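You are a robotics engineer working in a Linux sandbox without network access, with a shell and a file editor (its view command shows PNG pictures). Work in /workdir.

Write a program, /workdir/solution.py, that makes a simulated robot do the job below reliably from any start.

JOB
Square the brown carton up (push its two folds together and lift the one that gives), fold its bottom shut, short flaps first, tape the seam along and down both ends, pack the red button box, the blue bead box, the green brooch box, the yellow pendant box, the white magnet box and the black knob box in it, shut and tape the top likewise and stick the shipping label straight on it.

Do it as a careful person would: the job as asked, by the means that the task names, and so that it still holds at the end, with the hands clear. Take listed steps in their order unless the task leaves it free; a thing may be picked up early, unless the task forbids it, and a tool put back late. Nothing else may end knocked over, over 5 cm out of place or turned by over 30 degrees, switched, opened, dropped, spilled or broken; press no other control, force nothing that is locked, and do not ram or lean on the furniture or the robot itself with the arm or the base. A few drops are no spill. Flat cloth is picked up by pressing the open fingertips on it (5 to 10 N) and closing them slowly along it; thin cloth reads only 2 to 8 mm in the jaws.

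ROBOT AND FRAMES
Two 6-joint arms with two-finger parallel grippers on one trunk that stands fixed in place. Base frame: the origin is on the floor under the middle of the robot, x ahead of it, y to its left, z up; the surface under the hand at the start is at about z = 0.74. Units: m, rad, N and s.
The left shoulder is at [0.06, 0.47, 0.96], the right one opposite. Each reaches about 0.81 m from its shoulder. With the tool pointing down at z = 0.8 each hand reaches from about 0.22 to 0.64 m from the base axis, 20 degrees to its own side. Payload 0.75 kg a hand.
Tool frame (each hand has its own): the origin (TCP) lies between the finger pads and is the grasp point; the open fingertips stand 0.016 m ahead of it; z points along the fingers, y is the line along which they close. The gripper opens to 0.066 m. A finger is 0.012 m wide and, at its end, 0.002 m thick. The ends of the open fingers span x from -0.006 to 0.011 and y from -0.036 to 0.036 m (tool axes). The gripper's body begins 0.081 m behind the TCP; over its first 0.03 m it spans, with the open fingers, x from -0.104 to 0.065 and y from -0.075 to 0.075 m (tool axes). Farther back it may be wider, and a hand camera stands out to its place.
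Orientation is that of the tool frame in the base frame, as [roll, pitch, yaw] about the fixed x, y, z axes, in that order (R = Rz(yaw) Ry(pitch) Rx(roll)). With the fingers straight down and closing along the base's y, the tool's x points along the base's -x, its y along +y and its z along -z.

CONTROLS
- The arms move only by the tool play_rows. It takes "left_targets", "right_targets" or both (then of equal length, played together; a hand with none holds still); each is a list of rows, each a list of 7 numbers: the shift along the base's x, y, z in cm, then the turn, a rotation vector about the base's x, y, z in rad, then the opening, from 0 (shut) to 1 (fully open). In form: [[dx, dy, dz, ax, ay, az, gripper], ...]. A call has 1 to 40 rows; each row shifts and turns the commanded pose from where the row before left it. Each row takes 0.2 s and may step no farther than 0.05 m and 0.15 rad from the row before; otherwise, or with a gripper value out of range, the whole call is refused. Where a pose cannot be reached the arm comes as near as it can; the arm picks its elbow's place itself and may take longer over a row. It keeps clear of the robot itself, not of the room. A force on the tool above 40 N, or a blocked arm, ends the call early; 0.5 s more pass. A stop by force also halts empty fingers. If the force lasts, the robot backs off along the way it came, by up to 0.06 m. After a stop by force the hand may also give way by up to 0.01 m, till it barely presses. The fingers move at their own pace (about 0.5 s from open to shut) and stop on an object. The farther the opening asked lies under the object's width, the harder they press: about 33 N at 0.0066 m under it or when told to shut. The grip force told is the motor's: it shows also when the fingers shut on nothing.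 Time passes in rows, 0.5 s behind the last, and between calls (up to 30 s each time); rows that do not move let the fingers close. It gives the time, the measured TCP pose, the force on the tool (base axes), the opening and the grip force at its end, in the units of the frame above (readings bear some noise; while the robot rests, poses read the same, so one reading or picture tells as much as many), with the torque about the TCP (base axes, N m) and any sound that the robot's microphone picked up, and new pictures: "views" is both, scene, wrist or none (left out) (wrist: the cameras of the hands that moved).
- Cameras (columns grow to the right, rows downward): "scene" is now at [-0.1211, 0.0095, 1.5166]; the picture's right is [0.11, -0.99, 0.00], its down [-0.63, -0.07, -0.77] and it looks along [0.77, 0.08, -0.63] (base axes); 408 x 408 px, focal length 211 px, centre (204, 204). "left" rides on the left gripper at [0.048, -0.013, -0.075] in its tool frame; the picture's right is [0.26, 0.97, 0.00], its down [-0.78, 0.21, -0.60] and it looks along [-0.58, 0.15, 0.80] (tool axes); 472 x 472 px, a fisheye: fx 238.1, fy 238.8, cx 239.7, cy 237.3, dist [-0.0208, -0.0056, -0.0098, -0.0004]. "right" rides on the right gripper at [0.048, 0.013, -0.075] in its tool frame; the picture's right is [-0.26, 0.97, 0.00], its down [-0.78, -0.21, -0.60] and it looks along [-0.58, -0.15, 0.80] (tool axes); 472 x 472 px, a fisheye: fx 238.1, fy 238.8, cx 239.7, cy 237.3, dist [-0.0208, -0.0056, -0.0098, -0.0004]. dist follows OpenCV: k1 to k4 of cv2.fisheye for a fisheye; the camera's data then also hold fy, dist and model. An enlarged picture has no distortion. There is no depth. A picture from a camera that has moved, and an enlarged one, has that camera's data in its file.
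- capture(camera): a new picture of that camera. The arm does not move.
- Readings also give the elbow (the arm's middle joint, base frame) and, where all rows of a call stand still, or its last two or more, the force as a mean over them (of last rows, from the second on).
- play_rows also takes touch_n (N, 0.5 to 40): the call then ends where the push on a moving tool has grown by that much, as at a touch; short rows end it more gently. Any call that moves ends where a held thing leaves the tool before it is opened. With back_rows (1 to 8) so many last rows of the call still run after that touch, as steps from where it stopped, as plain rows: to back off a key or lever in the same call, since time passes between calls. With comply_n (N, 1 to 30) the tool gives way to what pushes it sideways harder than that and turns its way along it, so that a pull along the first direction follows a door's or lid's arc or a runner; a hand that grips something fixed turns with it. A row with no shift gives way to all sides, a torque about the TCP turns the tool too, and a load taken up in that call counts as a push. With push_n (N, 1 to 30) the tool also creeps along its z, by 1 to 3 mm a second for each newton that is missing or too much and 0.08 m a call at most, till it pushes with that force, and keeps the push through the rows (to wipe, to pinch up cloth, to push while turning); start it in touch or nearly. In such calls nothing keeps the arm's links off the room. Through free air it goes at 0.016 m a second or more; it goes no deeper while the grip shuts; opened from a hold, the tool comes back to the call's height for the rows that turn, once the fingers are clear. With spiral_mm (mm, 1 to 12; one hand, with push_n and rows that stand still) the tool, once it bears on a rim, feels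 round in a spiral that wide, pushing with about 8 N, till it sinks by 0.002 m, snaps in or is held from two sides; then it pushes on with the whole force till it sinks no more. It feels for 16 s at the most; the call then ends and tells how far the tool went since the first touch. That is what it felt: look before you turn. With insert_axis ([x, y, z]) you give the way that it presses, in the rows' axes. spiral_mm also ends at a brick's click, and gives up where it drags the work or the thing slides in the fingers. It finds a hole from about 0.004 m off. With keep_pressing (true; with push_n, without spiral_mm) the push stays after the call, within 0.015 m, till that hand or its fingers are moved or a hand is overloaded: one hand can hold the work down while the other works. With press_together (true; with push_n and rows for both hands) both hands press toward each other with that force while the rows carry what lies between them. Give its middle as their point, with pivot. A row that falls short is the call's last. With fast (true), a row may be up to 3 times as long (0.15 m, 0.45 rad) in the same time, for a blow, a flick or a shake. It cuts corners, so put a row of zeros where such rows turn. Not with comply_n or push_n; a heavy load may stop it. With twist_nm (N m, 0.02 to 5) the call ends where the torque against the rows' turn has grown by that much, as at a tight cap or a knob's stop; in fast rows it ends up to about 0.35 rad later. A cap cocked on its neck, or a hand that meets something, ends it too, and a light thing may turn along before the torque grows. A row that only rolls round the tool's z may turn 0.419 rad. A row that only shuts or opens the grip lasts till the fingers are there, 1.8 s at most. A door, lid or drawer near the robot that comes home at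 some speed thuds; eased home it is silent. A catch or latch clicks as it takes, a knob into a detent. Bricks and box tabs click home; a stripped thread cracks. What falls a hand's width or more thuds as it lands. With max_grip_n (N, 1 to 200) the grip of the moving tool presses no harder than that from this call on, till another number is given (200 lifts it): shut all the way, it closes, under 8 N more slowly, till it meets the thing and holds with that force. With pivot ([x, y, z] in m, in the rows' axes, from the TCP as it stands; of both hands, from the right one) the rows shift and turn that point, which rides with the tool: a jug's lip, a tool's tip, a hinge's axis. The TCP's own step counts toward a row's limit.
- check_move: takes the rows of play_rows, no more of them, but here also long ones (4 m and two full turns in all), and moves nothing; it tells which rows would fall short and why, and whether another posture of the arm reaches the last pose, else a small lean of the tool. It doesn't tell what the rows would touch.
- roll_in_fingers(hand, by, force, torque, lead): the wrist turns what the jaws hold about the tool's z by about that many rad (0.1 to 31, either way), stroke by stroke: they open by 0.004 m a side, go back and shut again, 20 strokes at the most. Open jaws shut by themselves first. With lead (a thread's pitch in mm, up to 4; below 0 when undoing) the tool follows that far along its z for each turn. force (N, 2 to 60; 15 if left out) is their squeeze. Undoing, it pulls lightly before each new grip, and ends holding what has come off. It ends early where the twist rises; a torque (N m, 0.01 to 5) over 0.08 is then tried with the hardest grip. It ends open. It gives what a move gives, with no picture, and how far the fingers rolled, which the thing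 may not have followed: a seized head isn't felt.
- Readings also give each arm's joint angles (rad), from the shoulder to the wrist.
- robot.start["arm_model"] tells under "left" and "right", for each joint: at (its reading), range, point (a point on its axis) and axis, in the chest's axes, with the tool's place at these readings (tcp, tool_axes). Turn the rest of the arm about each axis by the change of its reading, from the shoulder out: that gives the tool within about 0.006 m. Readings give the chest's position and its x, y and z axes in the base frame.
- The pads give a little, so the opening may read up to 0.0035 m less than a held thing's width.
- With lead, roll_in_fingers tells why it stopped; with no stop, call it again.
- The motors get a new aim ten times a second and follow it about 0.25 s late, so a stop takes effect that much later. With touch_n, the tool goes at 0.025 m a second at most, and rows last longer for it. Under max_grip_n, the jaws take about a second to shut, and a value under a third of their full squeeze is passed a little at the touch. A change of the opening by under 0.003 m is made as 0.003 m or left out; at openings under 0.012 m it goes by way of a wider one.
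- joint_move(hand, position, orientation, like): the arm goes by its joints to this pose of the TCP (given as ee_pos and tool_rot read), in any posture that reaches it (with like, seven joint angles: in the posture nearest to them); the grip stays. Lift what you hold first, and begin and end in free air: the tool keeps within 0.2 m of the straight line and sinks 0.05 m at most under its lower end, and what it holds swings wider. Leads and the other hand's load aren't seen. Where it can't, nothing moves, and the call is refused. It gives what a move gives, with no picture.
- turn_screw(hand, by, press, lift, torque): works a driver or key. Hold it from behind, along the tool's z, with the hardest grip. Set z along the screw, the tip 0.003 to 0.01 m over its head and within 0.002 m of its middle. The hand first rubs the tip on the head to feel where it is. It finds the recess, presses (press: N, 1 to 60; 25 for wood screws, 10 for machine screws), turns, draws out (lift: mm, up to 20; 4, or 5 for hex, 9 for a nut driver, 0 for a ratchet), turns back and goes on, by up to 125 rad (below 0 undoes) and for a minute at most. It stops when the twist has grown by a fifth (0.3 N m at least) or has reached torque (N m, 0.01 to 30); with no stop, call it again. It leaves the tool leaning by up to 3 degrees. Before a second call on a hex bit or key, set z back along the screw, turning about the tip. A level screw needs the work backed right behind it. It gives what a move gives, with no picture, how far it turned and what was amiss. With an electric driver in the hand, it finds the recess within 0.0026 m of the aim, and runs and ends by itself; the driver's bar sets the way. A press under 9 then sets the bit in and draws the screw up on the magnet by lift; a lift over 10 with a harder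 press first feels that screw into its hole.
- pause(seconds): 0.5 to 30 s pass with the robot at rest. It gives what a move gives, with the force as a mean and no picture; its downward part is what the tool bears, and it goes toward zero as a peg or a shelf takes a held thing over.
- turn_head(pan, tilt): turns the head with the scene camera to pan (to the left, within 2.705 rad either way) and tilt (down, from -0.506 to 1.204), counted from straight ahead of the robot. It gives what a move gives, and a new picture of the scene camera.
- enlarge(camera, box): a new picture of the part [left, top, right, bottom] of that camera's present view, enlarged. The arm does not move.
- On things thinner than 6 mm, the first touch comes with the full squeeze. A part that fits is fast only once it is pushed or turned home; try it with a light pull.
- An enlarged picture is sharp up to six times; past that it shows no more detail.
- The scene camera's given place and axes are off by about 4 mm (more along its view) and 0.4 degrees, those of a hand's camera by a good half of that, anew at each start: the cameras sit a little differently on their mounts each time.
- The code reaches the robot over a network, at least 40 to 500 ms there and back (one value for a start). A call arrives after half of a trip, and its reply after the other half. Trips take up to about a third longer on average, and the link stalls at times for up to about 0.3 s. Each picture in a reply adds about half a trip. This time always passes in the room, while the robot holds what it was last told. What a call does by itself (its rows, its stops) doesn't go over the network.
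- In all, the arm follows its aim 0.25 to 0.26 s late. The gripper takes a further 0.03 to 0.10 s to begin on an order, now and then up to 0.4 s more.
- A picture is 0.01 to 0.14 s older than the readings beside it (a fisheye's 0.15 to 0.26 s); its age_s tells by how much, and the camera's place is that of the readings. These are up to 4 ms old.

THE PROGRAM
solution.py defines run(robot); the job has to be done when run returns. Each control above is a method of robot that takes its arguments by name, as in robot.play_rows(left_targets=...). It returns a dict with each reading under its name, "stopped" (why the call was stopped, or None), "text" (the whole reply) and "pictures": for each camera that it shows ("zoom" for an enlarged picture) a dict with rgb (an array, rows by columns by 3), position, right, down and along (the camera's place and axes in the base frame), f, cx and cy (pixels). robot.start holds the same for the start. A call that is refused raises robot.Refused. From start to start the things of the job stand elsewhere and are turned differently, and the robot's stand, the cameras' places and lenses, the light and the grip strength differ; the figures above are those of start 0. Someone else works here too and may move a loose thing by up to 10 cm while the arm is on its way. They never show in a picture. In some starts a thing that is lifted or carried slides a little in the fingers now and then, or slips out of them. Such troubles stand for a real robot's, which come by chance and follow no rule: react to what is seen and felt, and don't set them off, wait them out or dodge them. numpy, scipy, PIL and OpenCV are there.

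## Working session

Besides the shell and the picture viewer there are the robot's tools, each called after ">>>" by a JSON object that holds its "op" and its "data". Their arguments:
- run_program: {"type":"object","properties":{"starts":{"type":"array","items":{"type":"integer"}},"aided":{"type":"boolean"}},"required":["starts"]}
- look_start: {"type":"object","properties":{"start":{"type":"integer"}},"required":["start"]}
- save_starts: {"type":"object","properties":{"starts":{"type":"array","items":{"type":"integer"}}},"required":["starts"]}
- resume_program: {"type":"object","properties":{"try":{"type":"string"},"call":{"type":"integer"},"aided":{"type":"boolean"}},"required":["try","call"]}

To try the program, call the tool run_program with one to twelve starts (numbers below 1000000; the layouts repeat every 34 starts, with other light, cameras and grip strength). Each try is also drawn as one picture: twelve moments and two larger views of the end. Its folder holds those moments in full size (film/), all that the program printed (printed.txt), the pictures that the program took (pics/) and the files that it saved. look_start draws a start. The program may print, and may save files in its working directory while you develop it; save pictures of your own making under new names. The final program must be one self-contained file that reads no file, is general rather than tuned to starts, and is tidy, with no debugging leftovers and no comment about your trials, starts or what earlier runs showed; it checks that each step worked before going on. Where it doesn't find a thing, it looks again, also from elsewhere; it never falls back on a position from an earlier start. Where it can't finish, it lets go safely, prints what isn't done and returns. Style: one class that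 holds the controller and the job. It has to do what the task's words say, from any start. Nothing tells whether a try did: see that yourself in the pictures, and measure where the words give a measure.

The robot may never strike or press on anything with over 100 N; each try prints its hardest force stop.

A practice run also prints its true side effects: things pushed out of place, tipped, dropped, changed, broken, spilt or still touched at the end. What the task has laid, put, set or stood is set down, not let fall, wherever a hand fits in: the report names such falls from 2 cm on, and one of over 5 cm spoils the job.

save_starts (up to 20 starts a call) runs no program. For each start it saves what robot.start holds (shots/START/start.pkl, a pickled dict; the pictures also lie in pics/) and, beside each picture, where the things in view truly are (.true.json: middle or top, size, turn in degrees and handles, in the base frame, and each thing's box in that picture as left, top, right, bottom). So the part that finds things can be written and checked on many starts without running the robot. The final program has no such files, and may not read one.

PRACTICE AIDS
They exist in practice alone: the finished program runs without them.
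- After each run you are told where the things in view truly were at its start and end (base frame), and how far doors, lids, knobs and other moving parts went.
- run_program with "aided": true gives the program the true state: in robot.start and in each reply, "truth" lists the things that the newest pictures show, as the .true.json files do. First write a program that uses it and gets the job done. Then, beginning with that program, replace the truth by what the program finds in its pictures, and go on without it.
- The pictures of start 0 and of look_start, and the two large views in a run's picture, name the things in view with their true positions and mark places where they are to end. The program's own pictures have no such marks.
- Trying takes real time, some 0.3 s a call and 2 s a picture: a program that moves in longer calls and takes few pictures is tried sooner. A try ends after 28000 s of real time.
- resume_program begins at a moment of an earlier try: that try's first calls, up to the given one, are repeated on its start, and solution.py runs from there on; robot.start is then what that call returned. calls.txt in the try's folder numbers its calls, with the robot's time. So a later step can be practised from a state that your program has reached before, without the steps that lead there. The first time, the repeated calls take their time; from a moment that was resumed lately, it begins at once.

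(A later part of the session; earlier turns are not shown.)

>>> {"op": "run_program", "data": {"starts": [256,258,260,263,264,265,266,267], "aided": true}}

```text
start 256: the program ran to its end; ended at 1547 s after 713 calls; force stops 0; side effects: tape gun is still touched; picture: runs/112_start256/film.png
truly, at the start (base frame, m): brown carton middle [0.39, -0.022, 0.742], turned -69.0 degrees; red button box middle [0.359, 0.305, 0.769], turned -88.0 degrees; brown carton inside top [0.351, -0.037, 0.818], turned -69.0 degrees; blue bead box middle [0.357, 0.211, 0.769], turned -95.0 degrees; green brooch box middle [0.449, 0.304, 0.769], turned -90.0 degrees; yellow pendant box middle [0.447, 0.21, 0.769], turned -88.0 degrees; white magnet box middle [0.538, 0.302, 0.769], turned -95.0 degrees; black knob box middle [0.537, 0.208, 0.769], turned -90.0 degrees; shipping label middle [0.449, -0.525, 0.827], turned -85.0 degrees; brown carton left bottom flap middle [0.302, -0.023, 0.748], turned to 0.0 degrees (shut 90.0, open 0.0); brown carton front bottom flap middle [0.31, -0.053, 0.742], turned to 0.0 degrees (shut 90.0, open 0.0); brown carton left wall middle [0.38, 0.006, 0.748], turned to 2.0 degrees (shut 90.0, open 0.0); brown carton back bottom flap middle [0.363, -0.193, 0.751], turned to 0.0 degrees (shut 90.0, open 0.0); brown carton back wall middle [0.443, -0.162, 0.751], turned to 178.0 degrees (shut 90.0, open 0.0); brown carton left top flap middle [0.457, 0.035, 0.748], turned to 0.0 degrees (shut 90.0, open 0.0); brown carton front top flap middle [0.471, 0.008, 0.742], turned to 0.0 degrees (shut 90.0, open 0.0)
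truly, at the end (base frame, m): brown carton middle [0.437, 0.053, 0.79], turned -30.0 degrees; black knob box middle [0.381, -0.048, 0.76], turned -119.0 degrees; shipping label middle [0.446, -0.534, 0.827], turned -88.0 degrees; red tape gun middle [0.501, -0.34, 1.067], turned 59.0 degrees; brown carton front top flap middle [0.418, 0.02, 0.838], turned to 90.3 degrees (shut 90.0, open 0.0); brown carton left top flap middle [0.341, 0.02, 0.834], turned to 90.0 degrees (shut 90.0, open 0.0); brown carton right top flap middle [0.46, -0.05, 0.834], turned to 90.0 degrees (shut 90.0, open 0.0); brown carton back top flap middle [0.383, -0.05, 0.838], turned to 90.3 degrees (shut 90.0, open 0.0); order board middle [0.448, 0.257, 0.746], turned -91.0 degrees; brown carton left wall middle [0.308, 0.038, 0.79], turned to 88.3 degrees (shut 90.0, open 0.0); brown carton right wall middle [0.493, -0.068, 0.79], turned to 88.3 degrees (shut 90.0, open 0.0); brown carton back wall middle [0.364, -0.083, 0.79], turned to 91.7 degrees (shut 90.0, open 0.0); carton leaflet middle [0.732, -0.046, 0.873], turned -88.0 degrees; label feeder middle [0.472, -0.533, 0.789], turned -88.0 degrees; tape board middle [0.447, -0.453, 0.746], turned -85.0 degrees; orange t-shirt middle [0.659, 0.471, 0.775], its own corners (two of the hem, then the upper outer ends) [[0.579, 0.476, 0.742], [0.656, 0.495, 0.741], [0.676, 0.371, 0.741], [0.599, 0.543, 0.743]], the middle of its top edge [0.752, 0.419, 0.742], 18% lying open
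truly, parts that move: brown carton left bottom flap turns from 90 (shut) to 0 (open) degrees: 0 at the start, 0 to 108 on the way, 89.7 at the end; brown carton front bottom flap turns from 90 (shut) to 0 (open) degrees: 0 at the start, -0.2 to 90.3 on the way, 90 at the end; brown carton left wall turns from 90 (shut) to 0 (open) degrees: 2 at the start, 2 to 135 on the way, 88.3 at the end; brown carton back bottom flap turns from 90 (shut) to 0 (open) degrees: 0 at the start, -1.7 to 90.3 on the way, 90 at the end; brown carton back wall turns from 90 (shut) to 0 (open) degrees: 178 at the start, 45 to 178 on the way, 91.7 at the end; brown carton left top flap turns from 90 (shut) to 0 (open) degrees: 0 at the start, -0.1 to 108.5 on the way, 90 at the end; brown carton front top flap turns from 90 (shut) to 0 (open) degrees: 0 at the start, -66.5 to 90.3 on the way, 90.3 at the end; brown carton back top flap turns from 90 (shut) to 0 (open) degrees: 0 at the start, -72.1 to 90.3 on the way, 90.3 at the end
t458 RETRY the tape does not cover the seam and both ends ['lay_tape:1752']
t652 RETRY the tape does not cover the seam and both ends ['lay_tape:1752']
t1367 RETRY the tape does not cover the seam and both ends ['lay_tape:1752']
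t1545 END upr [401 -15] phi150 th92 f[90 90 90 90] tilt[0 0 1] age0 real 2240

start 258: the program ran to its end; ended at 763 s after 355 calls; force stops 2, the hardest at 41 N; side effects: tape gun is still touched; picture: runs/112_start258/film.png
truly, at the start (base frame, m): brown carton middle [0.463, -0.021, 0.742], turned -92.0 degrees; red button box middle [0.438, 0.283, 0.769], turned -81.0 degrees; brown carton inside top [0.421, -0.019, 0.818], turned -92.0 degrees; blue bead box middle [0.449, 0.189, 0.769], turned -88.0 degrees; green brooch box middle [0.528, 0.292, 0.769], turned -83.0 degrees; yellow pendant box middle [0.538, 0.199, 0.769], turned -81.0 degrees; white magnet box middle [0.617, 0.302, 0.769], turned -88.0 degrees; black knob box middle [0.628, 0.209, 0.769], turned -83.0 degrees; shipping label middle [0.566, -0.523, 0.827], turned -92.0 degrees; brown carton front bottom flap middle [0.377, -0.018, 0.742], turned to 0.0 degrees (shut 90.0, open 0.0); brown carton back bottom flap middle [0.372, -0.168, 0.751], turned to 0.0 degrees (shut 90.0, open 0.0); brown carton left bottom flap middle [0.382, 0.012, 0.748], turned to 0.0 degrees (shut 90.0, open 0.0); order board middle [0.533, 0.246, 0.746], turned -84.0 degrees; brown carton left wall middle [0.464, 0.009, 0.748], turned to 2.0 degrees (shut 90.0, open 0.0); brown carton back wall middle [0.459, -0.17, 0.751], turned to 178.0 degrees (shut 90.0, open 0.0); brown carton left top flap middle [0.547, 0.007, 0.748], turned to 0.0 degrees (shut 90.0, open 0.0)
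truly, at the end (base frame, m): brown carton middle [0.459, -0.057, 0.864], turned -10.0 degrees; red button box middle [0.439, 0.284, 0.769], turned -81.0 degrees; brown carton inside top [0.473, 0.018, 0.906], turned -10.0 degrees; blue bead box middle [0.467, 0.206, 0.769], turned -81.0 degrees; green brooch box middle [0.529, 0.293, 0.769], turned -83.0 degrees; yellow pendant box middle [0.538, 0.2, 0.769], turned -81.0 degrees; white magnet box middle [0.618, 0.303, 0.769], turned -88.0 degrees; black knob box middle [0.628, 0.209, 0.769], turned -83.0 degrees; shipping label middle [0.566, -0.523, 0.827], turned -92.0 degrees; red tape gun middle [0.49, -0.336, 1.059], turned 59.0 degrees; brown carton back bottom flap middle [0.484, 0.115, 0.944], turned to -32.1 degrees (shut 90.0, open 0.0); brown carton back wall middle [0.48, 0.095, 0.864], turned to 87.6 degrees (shut 90.0, open 0.0); brown carton left bottom flap middle [0.402, 0.033, 0.913], turned to 83.4 degrees (shut 90.0, open 0.0); brown carton left wall middle [0.364, 0.038, 0.864], turned to 92.4 degrees (shut 90.0, open 0.0); order board middle [0.534, 0.247, 0.746], turned -84.0 degrees; brown carton back top flap middle [0.48, 0.094, 0.778], turned to 1.1 degrees (shut 90.0, open 0.0)
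truly, parts that move: brown carton front bottom flap turns from 90 (shut) to 0 (open) degrees: 0 at the start, -0.8 to 90.4 on the way, 41.5 at the end; brown carton back bottom flap turns from 90 (shut) to 0 (open) degrees: 0 at the start, -66.3 to 72 on the way, -32.1 at the end; brown carton left bottom flap turns from 90 (shut) to 0 (open) degrees: 0 at the start, 0 to 104.5 on the way, 83.4 at the end; brown carton left wall turns from 90 (shut) to 0 (open) degrees: 2 at the start, 2 to 135 on the way, 92.4 at the end; brown carton back wall turns from 90 (shut) to 0 (open) degrees: 178 at the start, 45 to 178 on the way, 87.6 at the end; brown carton left top flap turns from 90 (shut) to 0 (open) degrees: 0 at the start, 0 to 1.4 on the way, 0.8 at the end; brown carton back top flap turns from 90 (shut) to 0 (open) degrees: 0 at the start, 0 to 1.3 on the way, 1.1 at the end; brown carton front top flap turns from 90 (shut) to 0 (open) degrees: 0 at the start, -2.4 to 0.1 on the way, -0.2 at the end
t408 STOP hold_top:1699/push stopped in row 9 (left hand): the force on the tool passed its limit at 41 N (the readings [ 0.55  0.74  0.95  0.94  1.14 -1.54]
t408 RETRY stopped in row 9 (left hand): the force on the tool passed its limit at 41 N (the readings ['lay_tape:1732', 'hold_top:1699']
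t554 STOP hold_top:1699/push stopped in row 9 (left hand): the force on the tool passed its limit at 41 N (the readings [ 0.55  0.77  0.91  0.94  1.18 -1.46]
t554 RETRY stopped in row 9 (left hand): the force on the tool passed its limit at 41 N (the readings ['lay_tape:1732', 'hold_top:1699']
t747 RETRY the tape does not cover the seam and both ends ['lay_tape:1752']
t763 FAILED 6 RuntimeError('the tape does not cover the seam and both ends') ['lay_tape:1752'] inv [470  19] phi170 th92 f[ 42  83 -32  88] tilt[1 1 1] age16

start 260: the program ran to its end; ended at 827 s after 459 calls; force stops 0; side effects: tape gun is still touched; picture: runs/112_start260/film.png
truly, at the start (base frame, m): red button box middle [0.429, 0.441, 0.769], turned -83.0 degrees; brown carton inside top [0.437, 0.161, 0.818], turned -94.0 degrees; blue bead box middle [0.435, 0.347, 0.769], turned -90.0 degrees; green brooch box middle [0.519, 0.447, 0.769], turned -85.0 degrees; yellow pendant box middle [0.525, 0.353, 0.769], turned -83.0 degrees; white magnet box middle [0.608, 0.454, 0.769], turned -90.0 degrees; black knob box middle [0.615, 0.36, 0.769], turned -85.0 degrees; shipping label middle [0.547, -0.372, 0.827], turned -90.0 degrees; brown carton back bottom flap middle [0.382, 0.014, 0.751], turned to 0.0 degrees (shut 90.0, open 0.0); brown carton back wall middle [0.468, 0.008, 0.751], turned to 178.0 degrees (shut 90.0, open 0.0); brown carton front bottom flap middle [0.393, 0.164, 0.742], turned to 0.0 degrees (shut 90.0, open 0.0); brown carton left bottom flap middle [0.399, 0.193, 0.748], turned to 0.0 degrees (shut 90.0, open 0.0); brown carton left wall middle [0.481, 0.188, 0.748], turned to 2.0 degrees (shut 90.0, open 0.0); brown carton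 back top flap middle [0.555, 0.002, 0.751], turned to 0.0 degrees (shut 90.0, open 0.0); brown carton front top flap middle [0.565, 0.152, 0.742], turned to 0.0 degrees (shut 90.0, open 0.0); order board middle [0.522, 0.4, 0.746], turned -86.0 degrees
truly, at the end (base frame, m): brown carton middle [0.445, 0.057, 0.79], turned -30.0 degrees; black knob box middle [0.388, -0.044, 0.76], turned -120.0 degrees; shipping label middle [0.547, -0.372, 0.827], turned -90.0 degrees; red tape gun middle [0.494, -0.218, 1.078], turned 57.0 degrees; brown carton front top flap middle [0.426, 0.024, 0.838], turned to 90.3 degrees (shut 90.0, open 0.0); brown carton left top flap middle [0.35, 0.025, 0.834], turned to 90.0 degrees (shut 90.0, open 0.0); brown carton right top flap middle [0.468, -0.046, 0.834], turned to 90.0 degrees (shut 90.0, open 0.0); brown carton back top flap middle [0.392, -0.045, 0.838], turned to 90.3 degrees (shut 90.0, open 0.0); brown carton left wall middle [0.317, 0.043, 0.79], turned to 87.7 degrees (shut 90.0, open 0.0); brown carton front bottom flap middle [0.426, 0.024, 0.742], turned to 90.0 degrees (shut 90.0, open 0.0); brown carton right wall middle [0.501, -0.064, 0.79], turned to 87.7 degrees (shut 90.0, open 0.0); brown carton back wall middle [0.373, -0.078, 0.79], turned to 92.3 degrees (shut 90.0, open 0.0); order board middle [0.522, 0.4, 0.746], turned -86.0 degrees; label feeder middle [0.573, -0.372, 0.789], turned -90.0 degrees; tape board middle [0.552, -0.3, 0.746], turned -90.0 degrees; carton leaflet middle [0.851, 0.164, 0.873], turned -102.0 degrees
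truly, parts that move: brown carton back bottom flap turns from 90 (shut) to 0 (open) degrees: 0 at the start, -1.8 to 90.3 on the way, 90 at the end; brown carton back wall turns from 90 (shut) to 0 (open) degrees: 178 at the start, 45 to 178 on the way, 92.3 at the end; brown carton front bottom flap turns from 90 (shut) to 0 (open) degrees: 0 at the start, -0.8 to 90.3 on the way, 90 at the end; brown carton left bottom flap turns from 90 (shut) to 0 (open) degrees: 0 at the start, 0 to 110.5 on the way, 89.7 at the end; brown carton left wall turns from 90 (shut) to 0 (open) degrees: 2 at the start, 2 to 135 on the way, 87.7 at the end; brown carton back top flap turns from 90 (shut) to 0 (open) degrees: 0 at the start, -66.1 to 90.3 on the way, 90.3 at the end; brown carton front top flap turns from 90 (shut) to 0 (open) degrees: 0 at the start, -71.6 to 90.3 on the way, 90.3 at the end; brown carton left top flap turns from 90 (shut) to 0 (open) degrees: 0 at the start, -1.2 to 107 on the way, 90 at the end
t827 END upr [409 -11] phi150 th92 f[90 90 90 90] tilt[1 1 1] age0 real 1225

start 263: the program ran to its end; ended at 539 s after 220 calls; force stops 0; side effects: none; picture: runs/112_start263/film.png
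truly, at the start (base frame, m): red button box middle [0.339, 0.409, 0.769], turned -100.0 degrees; brown carton inside top [0.419, 0.071, 0.818], turned -86.0 degrees; blue bead box middle [0.319, 0.317, 0.769], turned -107.0 degrees; green brooch box middle [0.427, 0.389, 0.769], turned -102.0 degrees; yellow pendant box middle [0.406, 0.297, 0.769], turned -100.0 degrees; white magnet box middle [0.515, 0.369, 0.769], turned -107.0 degrees; black knob box middle [0.494, 0.277, 0.769], turned -102.0 degrees; shipping label middle [0.443, -0.465, 0.827], turned -88.0 degrees; brown carton back bottom flap middle [0.386, -0.082, 0.751], turned to 0.0 degrees (shut 90.0, open 0.0); brown carton front bottom flap middle [0.375, 0.068, 0.742], turned to 0.0 degrees (shut 90.0, open 0.0); brown carton left bottom flap middle [0.376, 0.098, 0.748], turned to 0.0 degrees (shut 90.0, open 0.0); brown carton back wall middle [0.472, -0.075, 0.751], turned to 178.0 degrees (shut 90.0, open 0.0); brown carton left wall middle [0.459, 0.104, 0.748], turned to 2.0 degrees (shut 90.0, open 0.0); order board middle [0.417, 0.343, 0.746], turned -103.0 degrees; brown carton back top flap middle [0.558, -0.069, 0.751], turned to 0.0 degrees (shut 90.0, open 0.0); brown carton front top flap middle [0.547, 0.081, 0.742], turned to 0.0 degrees (shut 90.0, open 0.0)
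truly, at the end (base frame, m): brown carton middle [0.351, -0.072, 0.864], turned -28.0 degrees; red button box middle [0.339, 0.409, 0.769], turned -100.0 degrees; blue bead box middle [0.319, 0.317, 0.769], turned -107.0 degrees; green brooch box middle [0.427, 0.389, 0.769], turned -102.0 degrees; yellow pendant box middle [0.406, 0.297, 0.769], turned -100.0 degrees; white magnet box middle [0.515, 0.369, 0.769], turned -107.0 degrees; black knob box middle [0.494, 0.277, 0.769], turned -102.0 degrees; shipping label middle [0.443, -0.465, 0.827], turned -88.0 degrees; brown carton front bottom flap middle [0.364, -0.047, 0.938], turned to 48.3 degrees (shut 90.0, open 0.0); brown carton right bottom flap middle [0.449, -0.036, 0.91], turned to 88.0 degrees (shut 90.0, open 0.0); brown carton back bottom flap middle [0.411, 0.036, 0.936], turned to 51.8 degrees (shut 90.0, open 0.0); brown carton right wall middle [0.483, -0.054, 0.864], turned to 88.7 degrees (shut 90.0, open 0.0); brown carton back wall middle [0.425, 0.063, 0.864], turned to 91.3 degrees (shut 90.0, open 0.0); order board middle [0.417, 0.343, 0.746], turned -103.0 degrees; brown carton left bottom flap middle [0.327, 0.027, 0.91], turned to 87.9 degrees (shut 90.0, open 0.0); brown carton left wall middle [0.293, 0.045, 0.864], turned to 88.7 degrees (shut 90.0, open 0.0)
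truly, parts that move: brown carton back bottom flap turns from 90 (shut) to 0 (open) degrees: 0 at the start, -1.6 to 90.3 on the way, 51.8 at the end; brown carton front bottom flap turns from 90 (shut) to 0 (open) degrees: 0 at the start, -1.5 to 90.3 on the way, 48.3 at the end; brown carton left bottom flap turns from 90 (shut) to 0 (open) degrees: 0 at the start, 0 to 105.5 on the way, 87.9 at the end; brown carton back wall turns from 90 (shut) to 0 (open) degrees: 178 at the start, 45 to 178 on the way, 91.3 at the end; brown carton left wall turns from 90 (shut) to 0 (open) degrees: 2 at the start, 2 to 135 on the way, 88.7 at the end; brown carton back top flap turns from 90 (shut) to 0 (open) degrees: 0 at the start, 0 to 1.5 on the way, 1.3 at the end; brown carton front top flap turns from 90 (shut) to 0 (open) degrees: 0 at the start, -0.9 to 0.5 on the way, 0.5 at the end; brown carton left top flap turns from 90 (shut) to 0 (open) degrees: 0 at the start, 0 to 0 on the way, 0 at the end
t322 STOP fetch_gun:1566/travel stopped in row 5 (right hand): the held thing left the tool; the commanded pose is now the [ 0.48  0.11  2.31 -0.68  0.35 -2.11]
t322 RETRY stopped in row 5 (right hand): the held thing left the tool; the commanded pose is now the ['lay_tape:1710', 'fetch_gun:1566']
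t443 RETRY the held thing left the tool ['lay_tape:1710', 'fetch_gun:1566']
t452 STOP free_hands:2050/move stopped in row 4 (right hand): the held thing left the tool; the commanded pose is now the [ 0.18 -0.15  1.88  0.75  0.77 -2.06]
t499 AGAIN tape gun 1
t505 AGAIN tape gun 2
t516 AGAIN tape gun 3
t516 RETRY the tape gun cannot be found ['lay_tape:1710', 'fetch_gun:1555']
t539 FAILED 6 RuntimeError('the tape gun cannot be found') ['lay_tape:1710', 'fetch_gun:1555', 'approach:1118', 'find:2232'] inv [388  -5] phi153 th89 f[48 85 52 88] tilt[1 0 1] age23

start 264: the program ran to its end; ended at 513 s after 254 calls; force stops 0; side effects: none; picture: runs/112_start264/film.png
truly, at the start (base frame, m): brown carton middle [0.397, 0.049, 0.742], turned -89.0 degrees; red button box middle [0.417, 0.406, 0.769], turned 178.0 degrees; brown carton inside top [0.355, 0.048, 0.818], turned -89.0 degrees; blue bead box middle [0.324, 0.414, 0.769], turned 171.0 degrees; green brooch box middle [0.41, 0.316, 0.769], turned 176.0 degrees; yellow pendant box middle [0.316, 0.324, 0.769], turned 178.0 degrees; white magnet box middle [0.402, 0.226, 0.769], turned 171.0 degrees; black knob box middle [0.309, 0.234, 0.769], turned 176.0 degrees; shipping label middle [0.438, -0.474, 0.827], turned -93.0 degrees; brown carton front bottom flap middle [0.31, 0.047, 0.742], turned to 0.0 degrees (shut 90.0, open 0.0); brown carton left bottom flap middle [0.314, 0.077, 0.748], turned to 0.0 degrees (shut 90.0, open 0.0); brown carton left wall middle [0.396, 0.079, 0.748], turned to 2.0 degrees (shut 90.0, open 0.0); brown carton back wall middle [0.4, -0.101, 0.751], turned to 178.0 degrees (shut 90.0, open 0.0); brown carton back bottom flap middle [0.314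, -0.103, 0.751], turned to 0.0 degrees (shut 90.0, open 0.0); brown carton front top flap middle [0.483, 0.051, 0.742], turned to 0.0 degrees (shut 90.0, open 0.0); brown carton left top flap middle [0.478, 0.081, 0.748], turned to 0.0 degrees (shut 90.0, open 0.0)
truly, at the end (base frame, m): brown carton middle [0.366, -0.084, 0.864], turned -26.0 degrees; red button box middle [0.417, 0.406, 0.769], turned 178.0 degrees; brown carton inside top [0.4, -0.015, 0.906], turned -26.0 degrees; blue bead box middle [0.324, 0.414, 0.769], turned 171.0 degrees; green brooch box middle [0.41, 0.316, 0.769], turned 176.0 degrees; yellow pendant box middle [0.316, 0.324, 0.769], turned 178.0 degrees; white magnet box middle [0.402, 0.226, 0.769], turned 171.0 degrees; black knob box middle [0.309, 0.234, 0.769], turned 176.0 degrees; shipping label middle [0.438, -0.474, 0.827], turned -93.0 degrees; red tape gun middle [0.482, -0.339, 0.781], turned -8.0 degrees; tape board middle [0.447, -0.403, 0.746], turned -93.0 degrees; label feeder middle [0.464, -0.476, 0.789], turned -93.0 degrees; brown carton back bottom flap middle [0.42, 0.019, 0.912], turned to 90.3 degrees (shut 90.0, open 0.0); brown carton back wall middle [0.436, 0.053, 0.864], turned to 91.5 degrees (shut 90.0, open 0.0); brown carton left bottom flap middle [0.339, 0.014, 0.908], turned to 90.0 degrees (shut 90.0, open 0.0); brown carton right bottom flap middle [0.463, -0.045, 0.908], turned to 90.0 degrees (shut 90.0, open 0.0)
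truly, parts that move: brown carton front bottom flap turns from 90 (shut) to 0 (open) degrees: 0 at the start, -0.5 to 90.3 on the way, 90.3 at the end; brown carton left bottom flap turns from 90 (shut) to 0 (open) degrees: 0 at the start, 0 to 106.4 on the way, 90 at the end; brown carton left wall turns from 90 (shut) to 0 (open) degrees: 2 at the start, 2 to 135 on the way, 88.5 at the end; brown carton back wall turns from 90 (shut) to 0 (open) degrees: 178 at the start, 45 to 178 on the way, 91.5 at the end; brown carton back bottom flap turns from 90 (shut) to 0 (open) degrees: 0 at the start, -1.7 to 90.3 on the way, 90.3 at the end; brown carton front top flap turns from 90 (shut) to 0 (open) degrees: 0 at the start, 0 to 3.1 on the way, 1.7 at the end; brown carton left top flap turns from 90 (shut) to 0 (open) degrees: 0 at the start, 0 to 0 on the way, 0 at the end; brown carton back top flap turns from 90 (shut) to 0 (open) degrees: 0 at the start, -2.3 to 1.5 on the way, 0.3 at the end
t345 RETRY the held thing left the tool ['lay_tape:1740', 'arrive:919']
t393 AGAIN tape gun 1
t513 END inv [401 -15] phi154 th88 f[90 90 90 90] tilt[1 1 0] age11 real 855

start 265: the program ran to its end; ended at 528 s after 216 calls; force stops 0; side effects: none; picture: runs/112_start265/film.png
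truly, at the start (base frame, m): brown carton middle [0.419, 0.179, 0.742], turned -82.0 degrees; red button box middle [0.358, 0.467, 0.769], turned -83.0 degrees; brown carton inside top [0.377, 0.174, 0.818], turned -82.0 degrees; blue bead box middle [0.365, 0.373, 0.769], turned -90.0 degrees; green brooch box middle [0.448, 0.473, 0.769], turned -85.0 degrees; yellow pendant box middle [0.455, 0.379, 0.769], turned -83.0 degrees; white magnet box middle [0.538, 0.479, 0.769], turned -90.0 degrees; black knob box middle [0.544, 0.386, 0.769], turned -85.0 degrees; shipping label middle [0.433, -0.317, 0.827], turned -88.0 degrees; brown carton back bottom flap middle [0.353, 0.019, 0.751], turned to 0.0 degrees (shut 90.0, open 0.0); brown carton back wall middle [0.439, 0.031, 0.751], turned to 178.0 degrees (shut 90.0, open 0.0); brown carton front bottom flap middle [0.334, 0.168, 0.742], turned to 0.0 degrees (shut 90.0, open 0.0); brown carton left bottom flap middle [0.333, 0.198, 0.748], turned to 0.0 degrees (shut 90.0, open 0.0); red tape gun middle [0.431, -0.169, 0.781], turned 2.0 degrees; brown carton left wall middle [0.415, 0.209, 0.748], turned to 2.0 degrees (shut 90.0, open 0.0); brown carton back top flap middle [0.524, 0.042, 0.751], turned to 0.0 degrees (shut 90.0, open 0.0)
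truly, at the end (base frame, m): brown carton middle [0.291, 0.045, 0.864], turned -86.0 degrees; red button box middle [0.358, 0.467, 0.769], turned -83.0 degrees; blue bead box middle [0.365, 0.373, 0.769], turned -90.0 degrees; green brooch box middle [0.448, 0.473, 0.769], turned -85.0 degrees; yellow pendant box middle [0.455, 0.379, 0.769], turned -83.0 degrees; white magnet box middle [0.538, 0.479, 0.769], turned -90.0 degrees; black knob box middle [0.544, 0.386, 0.769], turned -85.0 degrees; shipping label middle [0.433, -0.317, 0.827], turned -88.0 degrees; brown carton left bottom flap middle [0.362, 0.116, 0.909], turned to 88.7 degrees (shut 90.0, open 0.0); brown carton left wall middle [0.36, 0.154, 0.864], turned to 87.4 degrees (shut 90.0, open 0.0); brown carton right wall middle [0.376, -0.059, 0.864], turned to 87.4 degrees (shut 90.0, open 0.0); label feeder middle [0.459, -0.316, 0.789], turned -88.0 degrees; brown carton back bottom flap middle [0.415, 0.047, 0.936], turned to 52.2 degrees (shut 90.0, open 0.0); brown carton front bottom flap middle [0.321, 0.047, 0.936], turned to 51.3 degrees (shut 90.0, open 0.0); brown carton right bottom flap middle [0.375, -0.021, 0.909], turned to 88.8 degrees (shut 90.0, open 0.0); brown carton left top flap middle [0.36, 0.154, 0.782], turned to 0.0 degrees (shut 90.0, open 0.0)
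truly, parts that move: brown carton back bottom flap turns from 90 (shut) to 0 (open) degrees: 0 at the start, -1.7 to 90.3 on the way, 52.2 at the end; brown carton back wall turns from 90 (shut) to 0 (open) degrees: 178 at the start, 45 to 178 on the way, 92.6 at the end; brown carton front bottom flap turns from 90 (shut) to 0 (open) degrees: 0 at the start, -0.7 to 90.3 on the way, 51.3 at the end; brown carton left bottom flap turns from 90 (shut) to 0 (open) degrees: 0 at the start, 0 to 110.7 on the way, 88.7 at the end; brown carton left wall turns from 90 (shut) to 0 (open) degrees: 2 at the start, 2 to 135 on the way, 87.4 at the end; brown carton back top flap turns from 90 (shut) to 0 (open) degrees: 0 at the start, -0.5 to 0.5 on the way, 0.5 at the end; brown carton left top flap turns from 90 (shut) to 0 (open) degrees: 0 at the start, 0 to 0 on the way, 0 at the end; brown carton front top flap turns from 90 (shut) to 0 (open) degrees: 0 at the start, 0 to 1.9 on the way, 1.9 at the end
t325 RETRY the held thing left the tool ['lay_tape:1719', 'move:906']
t485 RETRY the tape gun has slipped out and cannot be taken up again ['lay_tape:1710', 'fetch_gun:1551']
t499 RETRY the tape gun has slipped out and cannot be taken up again ['lay_tape:1710', 'fetch_gun:1551']
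t528 FAILED 6 RuntimeError('the tape gun has slipped out and cannot be taken up again') ['lay_tape:1710', 'fetch_gun:1551', 'put_gun_away:1548', 'recover_gun:1624'] inv [368  47] phi94 th87 f[51 89 52 89] tilt[1 1 1] age29

start 266: the program ran to its end; ended at 490 s after 221 calls; force stops 1, the hardest at 41 N; side effects: none; picture: runs/112_start266/film.png
truly, at the start (base frame, m): brown carton middle [0.439, 0.154, 0.742], turned -80.0 degrees; red button box middle [0.372, 0.448, 0.769], turned -87.0 degrees; brown carton inside top [0.397, 0.147, 0.818], turned -80.0 degrees; blue bead box middle [0.372, 0.354, 0.769], turned -94.0 degrees; green brooch box middle [0.462, 0.447, 0.769], turned -89.0 degrees; yellow pendant box middle [0.462, 0.353, 0.769], turned -87.0 degrees; white magnet box middle [0.552, 0.447, 0.769], turned -94.0 degrees; black knob box middle [0.552, 0.353, 0.769], turned -89.0 degrees; shipping label middle [0.436, -0.341, 0.827], turned -89.0 degrees; brown carton back bottom flap middle [0.381, -0.009, 0.751], turned to 0.0 degrees (shut 90.0, open 0.0); brown carton back wall middle [0.466, 0.007, 0.751], turned to 178.0 degrees (shut 90.0, open 0.0); brown carton front bottom flap middle [0.354, 0.139, 0.742], turned to 0.0 degrees (shut 90.0, open 0.0); brown carton left bottom flap middle [0.352, 0.169, 0.748], turned to 0.0 degrees (shut 90.0, open 0.0); red tape gun middle [0.437, -0.194, 0.781], turned 1.0 degrees; brown carton back top flap middle [0.551, 0.022, 0.751], turned to 0.0 degrees (shut 90.0, open 0.0); brown carton left wall middle [0.434, 0.184, 0.748], turned to 2.0 degrees (shut 90.0, open 0.0)
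truly, at the end (base frame, m): brown carton middle [0.294, 0.05, 0.864], turned -86.0 degrees; red button box middle [0.372, 0.448, 0.769], turned -87.0 degrees; blue bead box middle [0.372, 0.354, 0.769], turned -94.0 degrees; green brooch box middle [0.462, 0.447, 0.769], turned -89.0 degrees; yellow pendant box middle [0.462, 0.353, 0.769], turned -87.0 degrees; white magnet box middle [0.552, 0.447, 0.769], turned -94.0 degrees; black knob box middle [0.552, 0.353, 0.769], turned -89.0 degrees; shipping label middle [0.436, -0.341, 0.827], turned -89.0 degrees; brown carton left bottom flap middle [0.364, 0.121, 0.909], turned to 88.7 degrees (shut 90.0, open 0.0); brown carton left wall middle [0.363, 0.159, 0.864], turned to 87.4 degrees (shut 90.0, open 0.0); brown carton right wall middle [0.378, -0.054, 0.864], turned to 87.4 degrees (shut 90.0, open 0.0); brown carton back bottom flap middle [0.417, 0.052, 0.936], turned to 51.9 degrees (shut 90.0, open 0.0); brown carton front bottom flap middle [0.322, 0.052, 0.938], turned to 48.0 degrees (shut 90.0, open 0.0); brown carton right bottom flap middle [0.377, -0.016, 0.909], turned to 88.7 degrees (shut 90.0, open 0.0); label feeder middle [0.462, -0.341, 0.789], turned -89.0 degrees; brown carton left top flap middle [0.363, 0.159, 0.782], turned to 0.0 degrees (shut 90.0, open 0.0)
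truly, parts that move: brown carton back bottom flap turns from 90 (shut) to 0 (open) degrees: 0 at the start, -1.7 to 90.3 on the way, 51.9 at the end; brown carton back wall turns from 90 (shut) to 0 (open) degrees: 178 at the start, 45 to 178 on the way, 92.6 at the end; brown carton front bottom flap turns from 90 (shut) to 0 (open) degrees: 0 at the start, -0.1 to 90.3 on the way, 48 at the end; brown carton left bottom flap turns from 90 (shut) to 0 (open) degrees: 0 at the start, 0 to 108.6 on the way, 88.7 at the end; brown carton back top flap turns from 90 (shut) to 0 (open) degrees: 0 at the start, 0 to 1 on the way, 1 at the end; brown carton left wall turns from 90 (shut) to 0 (open) degrees: 2 at the start, 2 to 135 on the way, 87.4 at the end; brown carton left top flap turns from 90 (shut) to 0 (open) degrees: 0 at the start, 0 to 0 on the way, 0 at the end; brown carton front top flap turns from 90 (shut) to 0 (open) degrees: 0 at the start, 0 to 1.7 on the way, 1.7 at the end
t147 STOP crack_open:1240/push stopped in row 3 (left hand): the force on the tool passed its limit at 41 N (the readings [ 0.45  0.41  2.2   0.54  0.48 -1.55] [ 0.81  0.64  1.71  0.34  0.62 -1.07]
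t328 RETRY the held thing left the tool ['lay_tape:1712', 'approach_carton:1158']
t449 RETRY the tape gun has slipped out and cannot be taken up again ['lay_tape:1710', 'fetch_gun:1551']
t462 RETRY the tape gun has slipped out and cannot be taken up again ['lay_tape:1710', 'fetch_gun:1551']
t490 FAILED 6 RuntimeError('the tape gun has slipped out and cannot be taken up again') ['lay_tape:1710', 'fetch_gun:1551', 'put_gun_away:1548', 'recover_gun:1624'] inv [371  52] phi94 th87 f[48 89 52 89] tilt[1 1 1] age29

start 267: the program ran to its end; ended at 683 s after 240 calls; force stops 0; side effects: tape gun on the floor; picture: runs/112_start267/film.png
truly, at the start (base frame, m): brown carton middle [0.425, 0.08, 0.742], turned -88.0 degrees; red button box middle [0.414, 0.387, 0.769], turned -92.0 degrees; brown carton inside top [0.383, 0.078, 0.818], turned -88.0 degrees; blue bead box middle [0.406, 0.293, 0.769], turned -99.0 degrees; green brooch box middle [0.504, 0.379, 0.769], turned -94.0 degrees; yellow pendant box middle [0.495, 0.286, 0.769], turned -92.0 degrees; white magnet box middle [0.593, 0.372, 0.769], turned -99.0 degrees; black knob box middle [0.585, 0.278, 0.769], turned -94.0 degrees; shipping label middle [0.511, -0.425, 0.827], turned -95.0 degrees; brown carton back bottom flap middle [0.344, -0.073, 0.751], turned to 0.0 degrees (shut 90.0, open 0.0); brown carton front bottom flap middle [0.338, 0.077, 0.742], turned to 0.0 degrees (shut 90.0, open 0.0); brown carton left bottom flap middle [0.341, 0.107, 0.748], turned to 0.0 degrees (shut 90.0, open 0.0); brown carton back wall middle [0.43, -0.07, 0.751], turned to 178.0 degrees (shut 90.0, open 0.0); brown carton left wall middle [0.424, 0.11, 0.748], turned to 2.0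 degrees (shut 90.0, open 0.0); brown carton back top flap middle [0.516, -0.067, 0.751], turned to 0.0 degrees (shut 90.0, open 0.0); brown carton front top flap middle [0.511, 0.083, 0.742], turned to 0.0 degrees (shut 90.0, open 0.0)
truly, at the end (base frame, m): brown carton middle [0.292, 0.048, 0.864], turned -86.0 degrees; red button box middle [0.414, 0.387, 0.769], turned -92.0 degrees; brown carton inside top [0.369, 0.053, 0.906], turned -86.0 degrees; blue bead box middle [0.406, 0.293, 0.769], turned -99.0 degrees; green brooch box middle [0.504, 0.379, 0.769], turned -94.0 degrees; yellow pendant box middle [0.495, 0.286, 0.769], turned -92.0 degrees; white magnet box middle [0.593, 0.372, 0.769], turned -99.0 degrees; black knob box middle [0.585, 0.278, 0.769], turned -94.0 degrees; shipping label middle [0.511, -0.425, 0.827], turned -95.0 degrees; brown carton left bottom flap middle [0.364, 0.121, 0.908], turned to 89.7 degrees (shut 90.0, open 0.0); brown carton left wall middle [0.362, 0.159, 0.864], turned to 89.1 degrees (shut 90.0, open 0.0); brown carton right wall middle [0.377, -0.054, 0.864], turned to 89.1 degrees (shut 90.0, open 0.0); brown carton right bottom flap middle [0.374, -0.016, 0.908], turned to 89.7 degrees (shut 90.0, open 0.0); brown carton back bottom flap middle [0.408, 0.054, 0.912], turned to 89.8 degrees (shut 90.0, open 0.0); brown carton front bottom flap middle [0.33, 0.051, 0.912], turned to 89.9 degrees (shut 90.0, open 0.0); brown carton left top flap middle [0.362, 0.159, 0.782], turned to -0.0 degrees (shut 90.0, open 0.0)
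truly, parts that move: brown carton back bottom flap turns from 90 (shut) to 0 (open) degrees: 0 at the start, -1.6 to 90.3 on the way, 89.8 at the end; brown carton front bottom flap turns from 90 (shut) to 0 (open) degrees: 0 at the start, 0 to 90.4 on the way, 89.9 at the end; brown carton left bottom flap turns from 90 (shut) to 0 (open) degrees: 0 at the start, 0 to 109.4 on the way, 89.7 at the end; brown carton back wall turns from 90 (shut) to 0 (open) degrees: 178 at the start, 45 to 178 on the way, 90.9 at the end; brown carton left wall turns from 90 (shut) to 0 (open) degrees: 2 at the start, 2 to 135 on the way, 89.1 at the end; brown carton back top flap turns from 90 (shut) to 0 (open) degrees: 0 at the start, 0 to 3.7 on the way, 3.2 at the end; brown carton front top flap turns from 90 (shut) to 0 (open) degrees: 0 at the start, 0 to 0.8 on the way, 0.4 at the end; brown carton left top flap turns from 90 (shut) to 0 (open) degrees: 0 at the start, 0 to 0 on the way, -0 at the end
t407 RETRY the held thing left the tool ['lay_tape:1734', 'move:906']
t638 RETRY the tape gun has slipped out and cannot be taken up again ['lay_tape:1710', 'fetch_gun:1551']
t654 RETRY the tape gun has slipped out and cannot be taken up again ['lay_tape:1710', 'fetch_gun:1551']
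t683 FAILED 6 RuntimeError('the tape gun has slipped out and cannot be taken up again') ['lay_tape:1710', 'fetch_gun:1551', 'put_gun_away:1548', 'recover_gun:1624'] inv [369  52] phi94 th89 f[90 90 90 90] tilt[1 1 0] age29
```

```bash
cd /workdir; for n in 256 260 264; do echo "== $n"; grep -E "TRUE|HELD|TAPE|RETRY|(/roll|lay_tape:17(34|4[0-9])).*roller" runs/112_start$n/log.txt | sed -E 's/ +/ /g; s/\[ /[/g; s/ r\[[^]]*\]//; s/ q5 [0-9.]+//; s/press_on_wall:[0-9]+\/roll/P/; s/lay_tape://; s/heard: //' | awk '/TRUE|HELD|TAPE|RETRY/ || /roller\[(7|8|9|1)[0-9]+ /' | cut -c1-110; done
```

```text
== 256
t333 HELD 21.2 [37 -17 25] beta 48.8
t354 HELD 22.0 [40 -17 12] beta 29.8
t363 HELD 21.4 [40 -17 12] beta 29.8
t411 1734/move e[2 -1 -4] F[1 -11 -4] w21.8 roller[102 -1 14]
t415 HELD 21.9 [44 -17 20] beta 39.7
t430 1740/arrive e[0 0 -2] F[-1 3 -2] w21.8 roller[127 0 -25]
t431 1740/arrive e[-1 0 4] F[0 0 -9] w21.8 roller[131 0 -22]
t431 TRUE [128 6 -22] tilt57.5 side-3.1 gtilt89 age0 carton[-4 -4] 0.2 [1 0 0]
t434 P e[-7 2 2] F[-6 14 -6] w25.2 roller[98 2 -9] rip
t434 TRUE [126 -3 -42] tilt51.6 side-9.7 gtilt95 age0 carton[-4 -4] 0.2 [1 1 0]
t436 P e[-8 2 -6] F[-2 -8 -4] w26.5 roller[92 1 -6]
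t436 TRUE [127 -4 -48] tilt52.6 side-13.6 gtilt96 age0 carton[-6 -5] 0.5 [1 1 0]
t438 P e[-9 4 -4] F[-4 -1 -3] w27.2 roller[89 3 5]
t438 TRUE [125 -3 -40] tilt54.9 side-13.8 gtilt97 age0 carton[-7 -5] 0.9 [1 1 0]
t440 1742/roll e[-10 3 -2] F[-6 6 -2] w27.2 roller[86 2 7]
t440 TRUE [127 2 -43] tilt57.0 side-15.4 gtilt98 age0 carton[-13 -5] 2.3 [1 1 0]
t443 1744/roll e[-10 3 -2] F[-5 4 -1] w27.2 roller[85 3 -8]
t443 TRUE [126 2 -57] tilt57.4 side-14.5 gtilt98 age0 carton[-13 -5] 2.2 [1 1 0]
t458 RETRY the tape does not cover the seam and both ends ['1752']
t523 HELD 21.9 [36 -17 24] beta 48.9
t543 HELD 21.6 [38 -17 11] beta 28.2
t552 HELD 21.4 [38 -17 12] beta 28.9
t597 1733/roll e[-3 0 15] F[4 5 1] w24.8 roller[73 -1 -2] rip, rip
t602 1734/move e[-5 3 -1] F[-1 -8 -4] w22.4 roller[111 3 17]
t626 1740/arrive e[4 -2 -2] F[-1 3 -1] w22.4 roller[122 -3 -23]
t627 1740/arrive e[0 -1 -3] F[0 9 -6] w22.4 roller[127 0 -26]
t627 TRUE [127 8 -37] tilt55.6 side1.2 gtilt93 age0 carton[-6 -7] 0.0 [1 1 0]
t630 P e[-10 3 7] F[-5 12 -5] w24.8 roller[104 4 -6]
t630 TRUE [121 4 -38] tilt52.9 side0.7 gtilt98 age0 carton[-7 -7] 0.0 [1 1 0]
t632 P e[-9 3 6] F[-4 2 -1] w25.2 roller[101 3 -5]
t632 TRUE [121 4 -40] tilt52.7 side0.3 gtilt98 age0 carton[-8 -7] 0.2 [1 1 0]
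t634 P e[-10 3 4] F[-3 4 0] w25.8 roller[99 4 -3]
t634 TRUE [120 5 -40] tilt53.5 side0.6 gtilt99 age0 carton[-8 -7] 0.2 [1 1 0]
t636 1742/roll e[-11 4 3] F[-3 3 -2] w25.8 roller[99 3 -10]
t636 TRUE [122 3 -49] tilt53.6 side0.2 gtilt99 age0 carton[-8 -7] 0.0 [1 1 0]
t638 1744/roll e[-11 4 4] F[-4 4 -1] w25.8 roller[99 3 -25] rip
t638 TRUE [122 3 -65] tilt53.4 side-0.6 gtilt99 age0 carton[-8 -7] -0.1 [1 1 0]
t652 RETRY the tape does not cover the seam and both ends ['1752']
t708 HELD 21.4 [36 -17 25] beta 48.9
t728 HELD 21.5 [38 -17 14] beta 30.8
t736 HELD 21.4 [39 -17 12] beta 29.7
t783 1733/roll e[-3 -2 18] F[3 5 1] w24.1 roller[78 -3 1] rip, rip
t788 1734/move e[-3 1 1] F[0 -10 -5] w22.8 roller[107 0 20]
t792 HELD 22.1 [43 -17 18] beta 33.0
t805 1740/arrive e[0 -1 -1] F[-2 2 -2] w22.8 roller[127 -1 -24]
t805 TRUE [136 5 -33] tilt54.7 side-4.5 gtilt90 age0 carton[-6 -6] 0.5 [1 1 0]
t807 P e[-10 2 0] F[-4 9 -3] w24.5 roller[100 1 -10] rip
t807 TRUE [123 1 -38] tilt54.2 side-4.5 gtilt95 age0 carton[-6 -6] 0.5 [1 1 0]
t809 P e[-8 2 1] F[-3 4 -2] w25.2 roller[96 2 -4]
t809 TRUE [124 0 -37] tilt53.8 side-5.6 gtilt97 age0 carton[-6 -6] 0.5 [1 1 0]
t812 P e[-10 2 -2] F[-3 0 -2] w26.2 roller[93 1 0]
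t812 TRUE [126 -2 -40] tilt53.8 side-7.0 gtilt97 age0 carton[-6 -6] 0.6 [1 1 0]
t814 1742/roll e[-12 4 1] F[-6 3 -2] w26.2 roller[93 4 -1]
t814 TRUE [124 -1 -42] tilt55.5 side-6.8 gtilt97 age0 carton[-6 -5] 0.4 [1 1 0]
t816 1744/roll e[-12 3 2] F[-6 5 0] w26.2 roller[93 3 -15] rip
t816 TRUE [124 -1 -56] tilt56.0 side-6.5 gtilt97 age0 carton[-7 -6] 0.6 [1 1 0]
t831 TAPE True
t1243 HELD 22.0 [33 -17 28] beta 51.0
t1262 HELD 22.3 [36 -17 17] beta 32.7
t1272 HELD 22.1 [36 -17 18] beta 32.7
t1319 1733/roll e[2 -2 18] F[7 3 2] w24.1 roller[74 1 1] rip, rip
t1323 1734/move e[-2 1 -1] F[1 -11 -3] w21.8 roller[107 -1 18]
t1327 HELD 22.2 [39 -17 21] beta 39.2
t1341 1740/arrive e[-1 -1 -1] F[-1 2 -1] w21.8 roller[128 0 -24]
t1341 TRUE [121 1 -24] tilt58.7 side-4.2 gtilt88 age0 carton[-1 -1] 0.1 [1 1 1]
t1344 P e[-7 3 0] F[-5 5 -1] w25.5 roller[99 1 -10]
t1344 TRUE [122 -5 -42] tilt52.3 side-13.1 gtilt90 age0 carton[-2 -1] 0.2 [0 0 1]
t1346 P e[-7 3 2] F[-2 -6 -3] w26.5 roller[93 2 0]
t1346 TRUE [125 -7 -40] tilt51.8 side-15.2 gtilt93 age0 carton[-2 -1] 0.1 [1 1 1]
t1348 P e[-9 3 2] F[-2 -7 -2] w27.5 roller[91 3 7]
t1348 TRUE [127 -8 -40] tilt52.3 side-16.2 gtilt94 age0 carton[-3 -1] 0.3 [1 1 1]
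t1350 1742/roll e[-11 5 4] F[-3 -7 -2] w27.5 roller[90 4 7]
t1350 TRUE [125 -9 -41] tilt54.2 side-17.3 gtilt95 age0 carton[-3 -1] 0.3 [1 1 1]
t1353 1744/roll e[-12 6 7] F[-4 -4 0] w27.5 roller[90 6 -3]
t1353 TRUE [126 -8 -54] tilt54.2 side-17.3 gtilt95 age0 carton[-3 -1] 0.3 [1 1 1]
t1367 TAPE False
t1367 RETRY the tape does not cover the seam and both ends ['1752']
t1425 HELD 22.3 [33 -17 23] beta 49.0
t1444 HELD 22.2 [35 -17 15] beta 35.4
t1454 HELD 22.0 [35 -17 15] beta 35.4
t1500 1733/roll e[1 -2 19] F[5 4 2] w24.5 roller[73 -1 2] rip, rip, rip
t1505 1734/move e[-1 0 2] F[1 -10 -2] w21.8 roller[104 0 21]
t1509 HELD 21.7 [38 -17 20] beta 42.6
t1522 1740/arrive e[1 0 -2] F[0 3 -1] w21.8 roller[127 0 -25]
t1524 1740/arrive e[-2 1 -2] F[1 -3 -7] w21.8 roller[130 -1 -27]
t1524 TRUE [126 1 -26] tilt58.1 side-2.9 gtilt88 age0 carton[-3 -1] -0.5 [1 1 1]
t1526 P e[-13 3 5] F[-6 10 -5] w24.5 roller[106 1 -8] rip
t1526 TRUE [122 -3 -28] tilt55.7 side-3.4 gtilt93 age0 carton[-5 -1] -0.3 [1 1 1]
t1528 1742/roll e[-13 3 2] F[-7 1 -1] w24.5 roller[105 1 -18]
t1528 TRUE [124 -3 -39] tilt55.4 side-3.7 gtilt93 age0 carton[-6 -1] -0.3 [1 1 1]
t1531 1744/roll e[-13 3 3] F[-6 3 0] w24.5 roller[104 2 -32] rip, snap, rip
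t1531 TRUE [122 -3 -53] tilt56.2 side-3.3 gtilt93 age0 carton[-6 -1] -0.3 [1 1 1]
t1545 TAPE True
== 260
t319 HELD 32.6 [38 -17 9] beta 25.4
t326 HELD 33.2 [37 -17 11] beta 26.8
t366 1733/roll e[0 -3 21] F[5 2 4] w23.2 roller[84 0 5] rip, rip, rip
t370 1734/move e[-2 3 -1] F[0 -9 -4] w21.8 roller[108 2 18]
t373 HELD 32.9 [38 -17 11] beta 30.0
t386 1740/arrive e[0 -1 -1] F[-1 2 -2] w21.8 roller[128 -1 -25]
t386 TRUE [126 2 -28] tilt58.9 side-0.4 gtilt90 age0 carton[-2 -5] -0.3 [1 0 0]
t387 P e[-15 6 1] F[-6 14 -6] w23.2 roller[109 3 -12] rip
t387 TRUE [122 3 -27] tilt59.4 side-0.9 gtilt92 age0 carton[-5 -5] 0.2 [0 1 0]
t388 1742/roll e[-14 4 2] F[-6 5 -1] w23.2 roller[108 2 -19]
t388 TRUE [122 1 -36] tilt58.7 side-1.2 gtilt92 age0 carton[-5 -5] 0.2 [0 1 0]
t390 1744/roll e[-14 5 2] F[-7 6 0] w23.2 roller[108 2 -35] rip
t390 TRUE [121 2 -52] tilt58.9 side-0.9 gtilt92 age0 carton[-5 -5] 0.2 [0 1 0]
t402 TAPE True
t747 HELD 33.1 [37 -17 14] beta 33.4
t753 HELD 32.7 [36 -17 14] beta 33.4
t792 1733/roll e[3 3 28] F[6 4 5] w22.0 roller[93 9 10] rip, rip, rip, rip
t796 1734/move e[2 3 1] F[0 -10 -3] w21.8 roller[103 4 21]
t800 HELD 33.1 [37 -17 14] beta 35.7
t811 1740/arrive e[0 1 -1] F[0 2 -1] w21.8 roller[128 0 -24]
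t811 TRUE [128 -3 -25] tilt59.4 side-2.2 gtilt88 age0 carton[-1 -1] -0.6 [0 1 1]
t812 P e[-16 5 -2] F[-7 8 -3] w23.2 roller[110 2 -15] rip
t812 TRUE [122 -7 -29] tilt59.4 side-2.2 gtilt91 age0 carton[-3 -2] -0.6 [1 1 1]
t814 1742/roll e[-16 4 1] F[-5 1 -1] w23.2 roller[109 1 -20]
t814 TRUE [122 -7 -34] tilt58.9 side-1.4 gtilt91 age0 carton[-3 -2] -0.6 [1 1 1]
t815 1744/roll e[-15 4 0] F[-7 0 -1] w23.2 roller[108 1 -37] rip
t815 TRUE [121 -8 -51] tilt58.9 side-2.7 gtilt91 age0 carton[-3 -2] -0.6 [1 1 1]
t827 TAPE True
== 264
t280 HELD 33.1 [36 -17 9] beta 27.1
t286 HELD 33.4 [37 -17 10] beta 27.3
t324 1733/roll e[2 -4 22] F[6 5 5] w23.3 roller[79 1 5] rip, rip, rip
t328 1734/move e[1 -1 0] F[1 -10 -5] w21.8 roller[102 1 20]
t331 HELD 33.1 [38 -17 11] beta 29.0
t345 1740/arrive e[-1 -1 -2] F[1 -9 0] w22.9 roller[129 -2 13] snap
t345 RETRY the held thing left the tool ['1740', 'arrive:919']
t414 HELD 33.2 [38 -17 11] beta 26.2
t421 HELD 32.6 [38 -17 9] beta 26.7
t459 1733/roll e[1 -1 25] F[6 5 6] w22.6 roller[87 3 8] rip, rip, rip
t463 1734/move e[0 2 2] F[1 -9 -4] w21.8 roller[104 3 22]
t486 1740/arrive e[0 0 -1] F[1 2 0] w21.8 roller[128 -1 -25]
t486 TRUE [126 6 -24] tilt59.4 side0.6 gtilt90 age0 carton[-3 -5] 0.3 [1 1 0]
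t487 P e[-10 3 2] F[-5 13 -7] w22.7 roller[104 2 -12] rip
t487 TRUE [120 6 -20] tilt60.7 side-1.2 gtilt92 age0 carton[-12 -4] 1.1 [1 1 0]
t488 1742/roll e[-10 3 2] F[-5 4 0] w22.7 roller[103 2 -18] rip
t488 TRUE [121 7 -29] tilt60.6 side-0.7 gtilt91 age0 carton[-12 -4] 1.1 [1 1 0]
t490 1744/roll e[-10 4 2] F[-6 4 0] w22.7 roller[103 2 -34] rip
t490 TRUE [121 7 -44] tilt60.7 side-1.2 gtilt91 age0 carton[-12 -4] 1.1 [1 1 0]
t502 TAPE True
```

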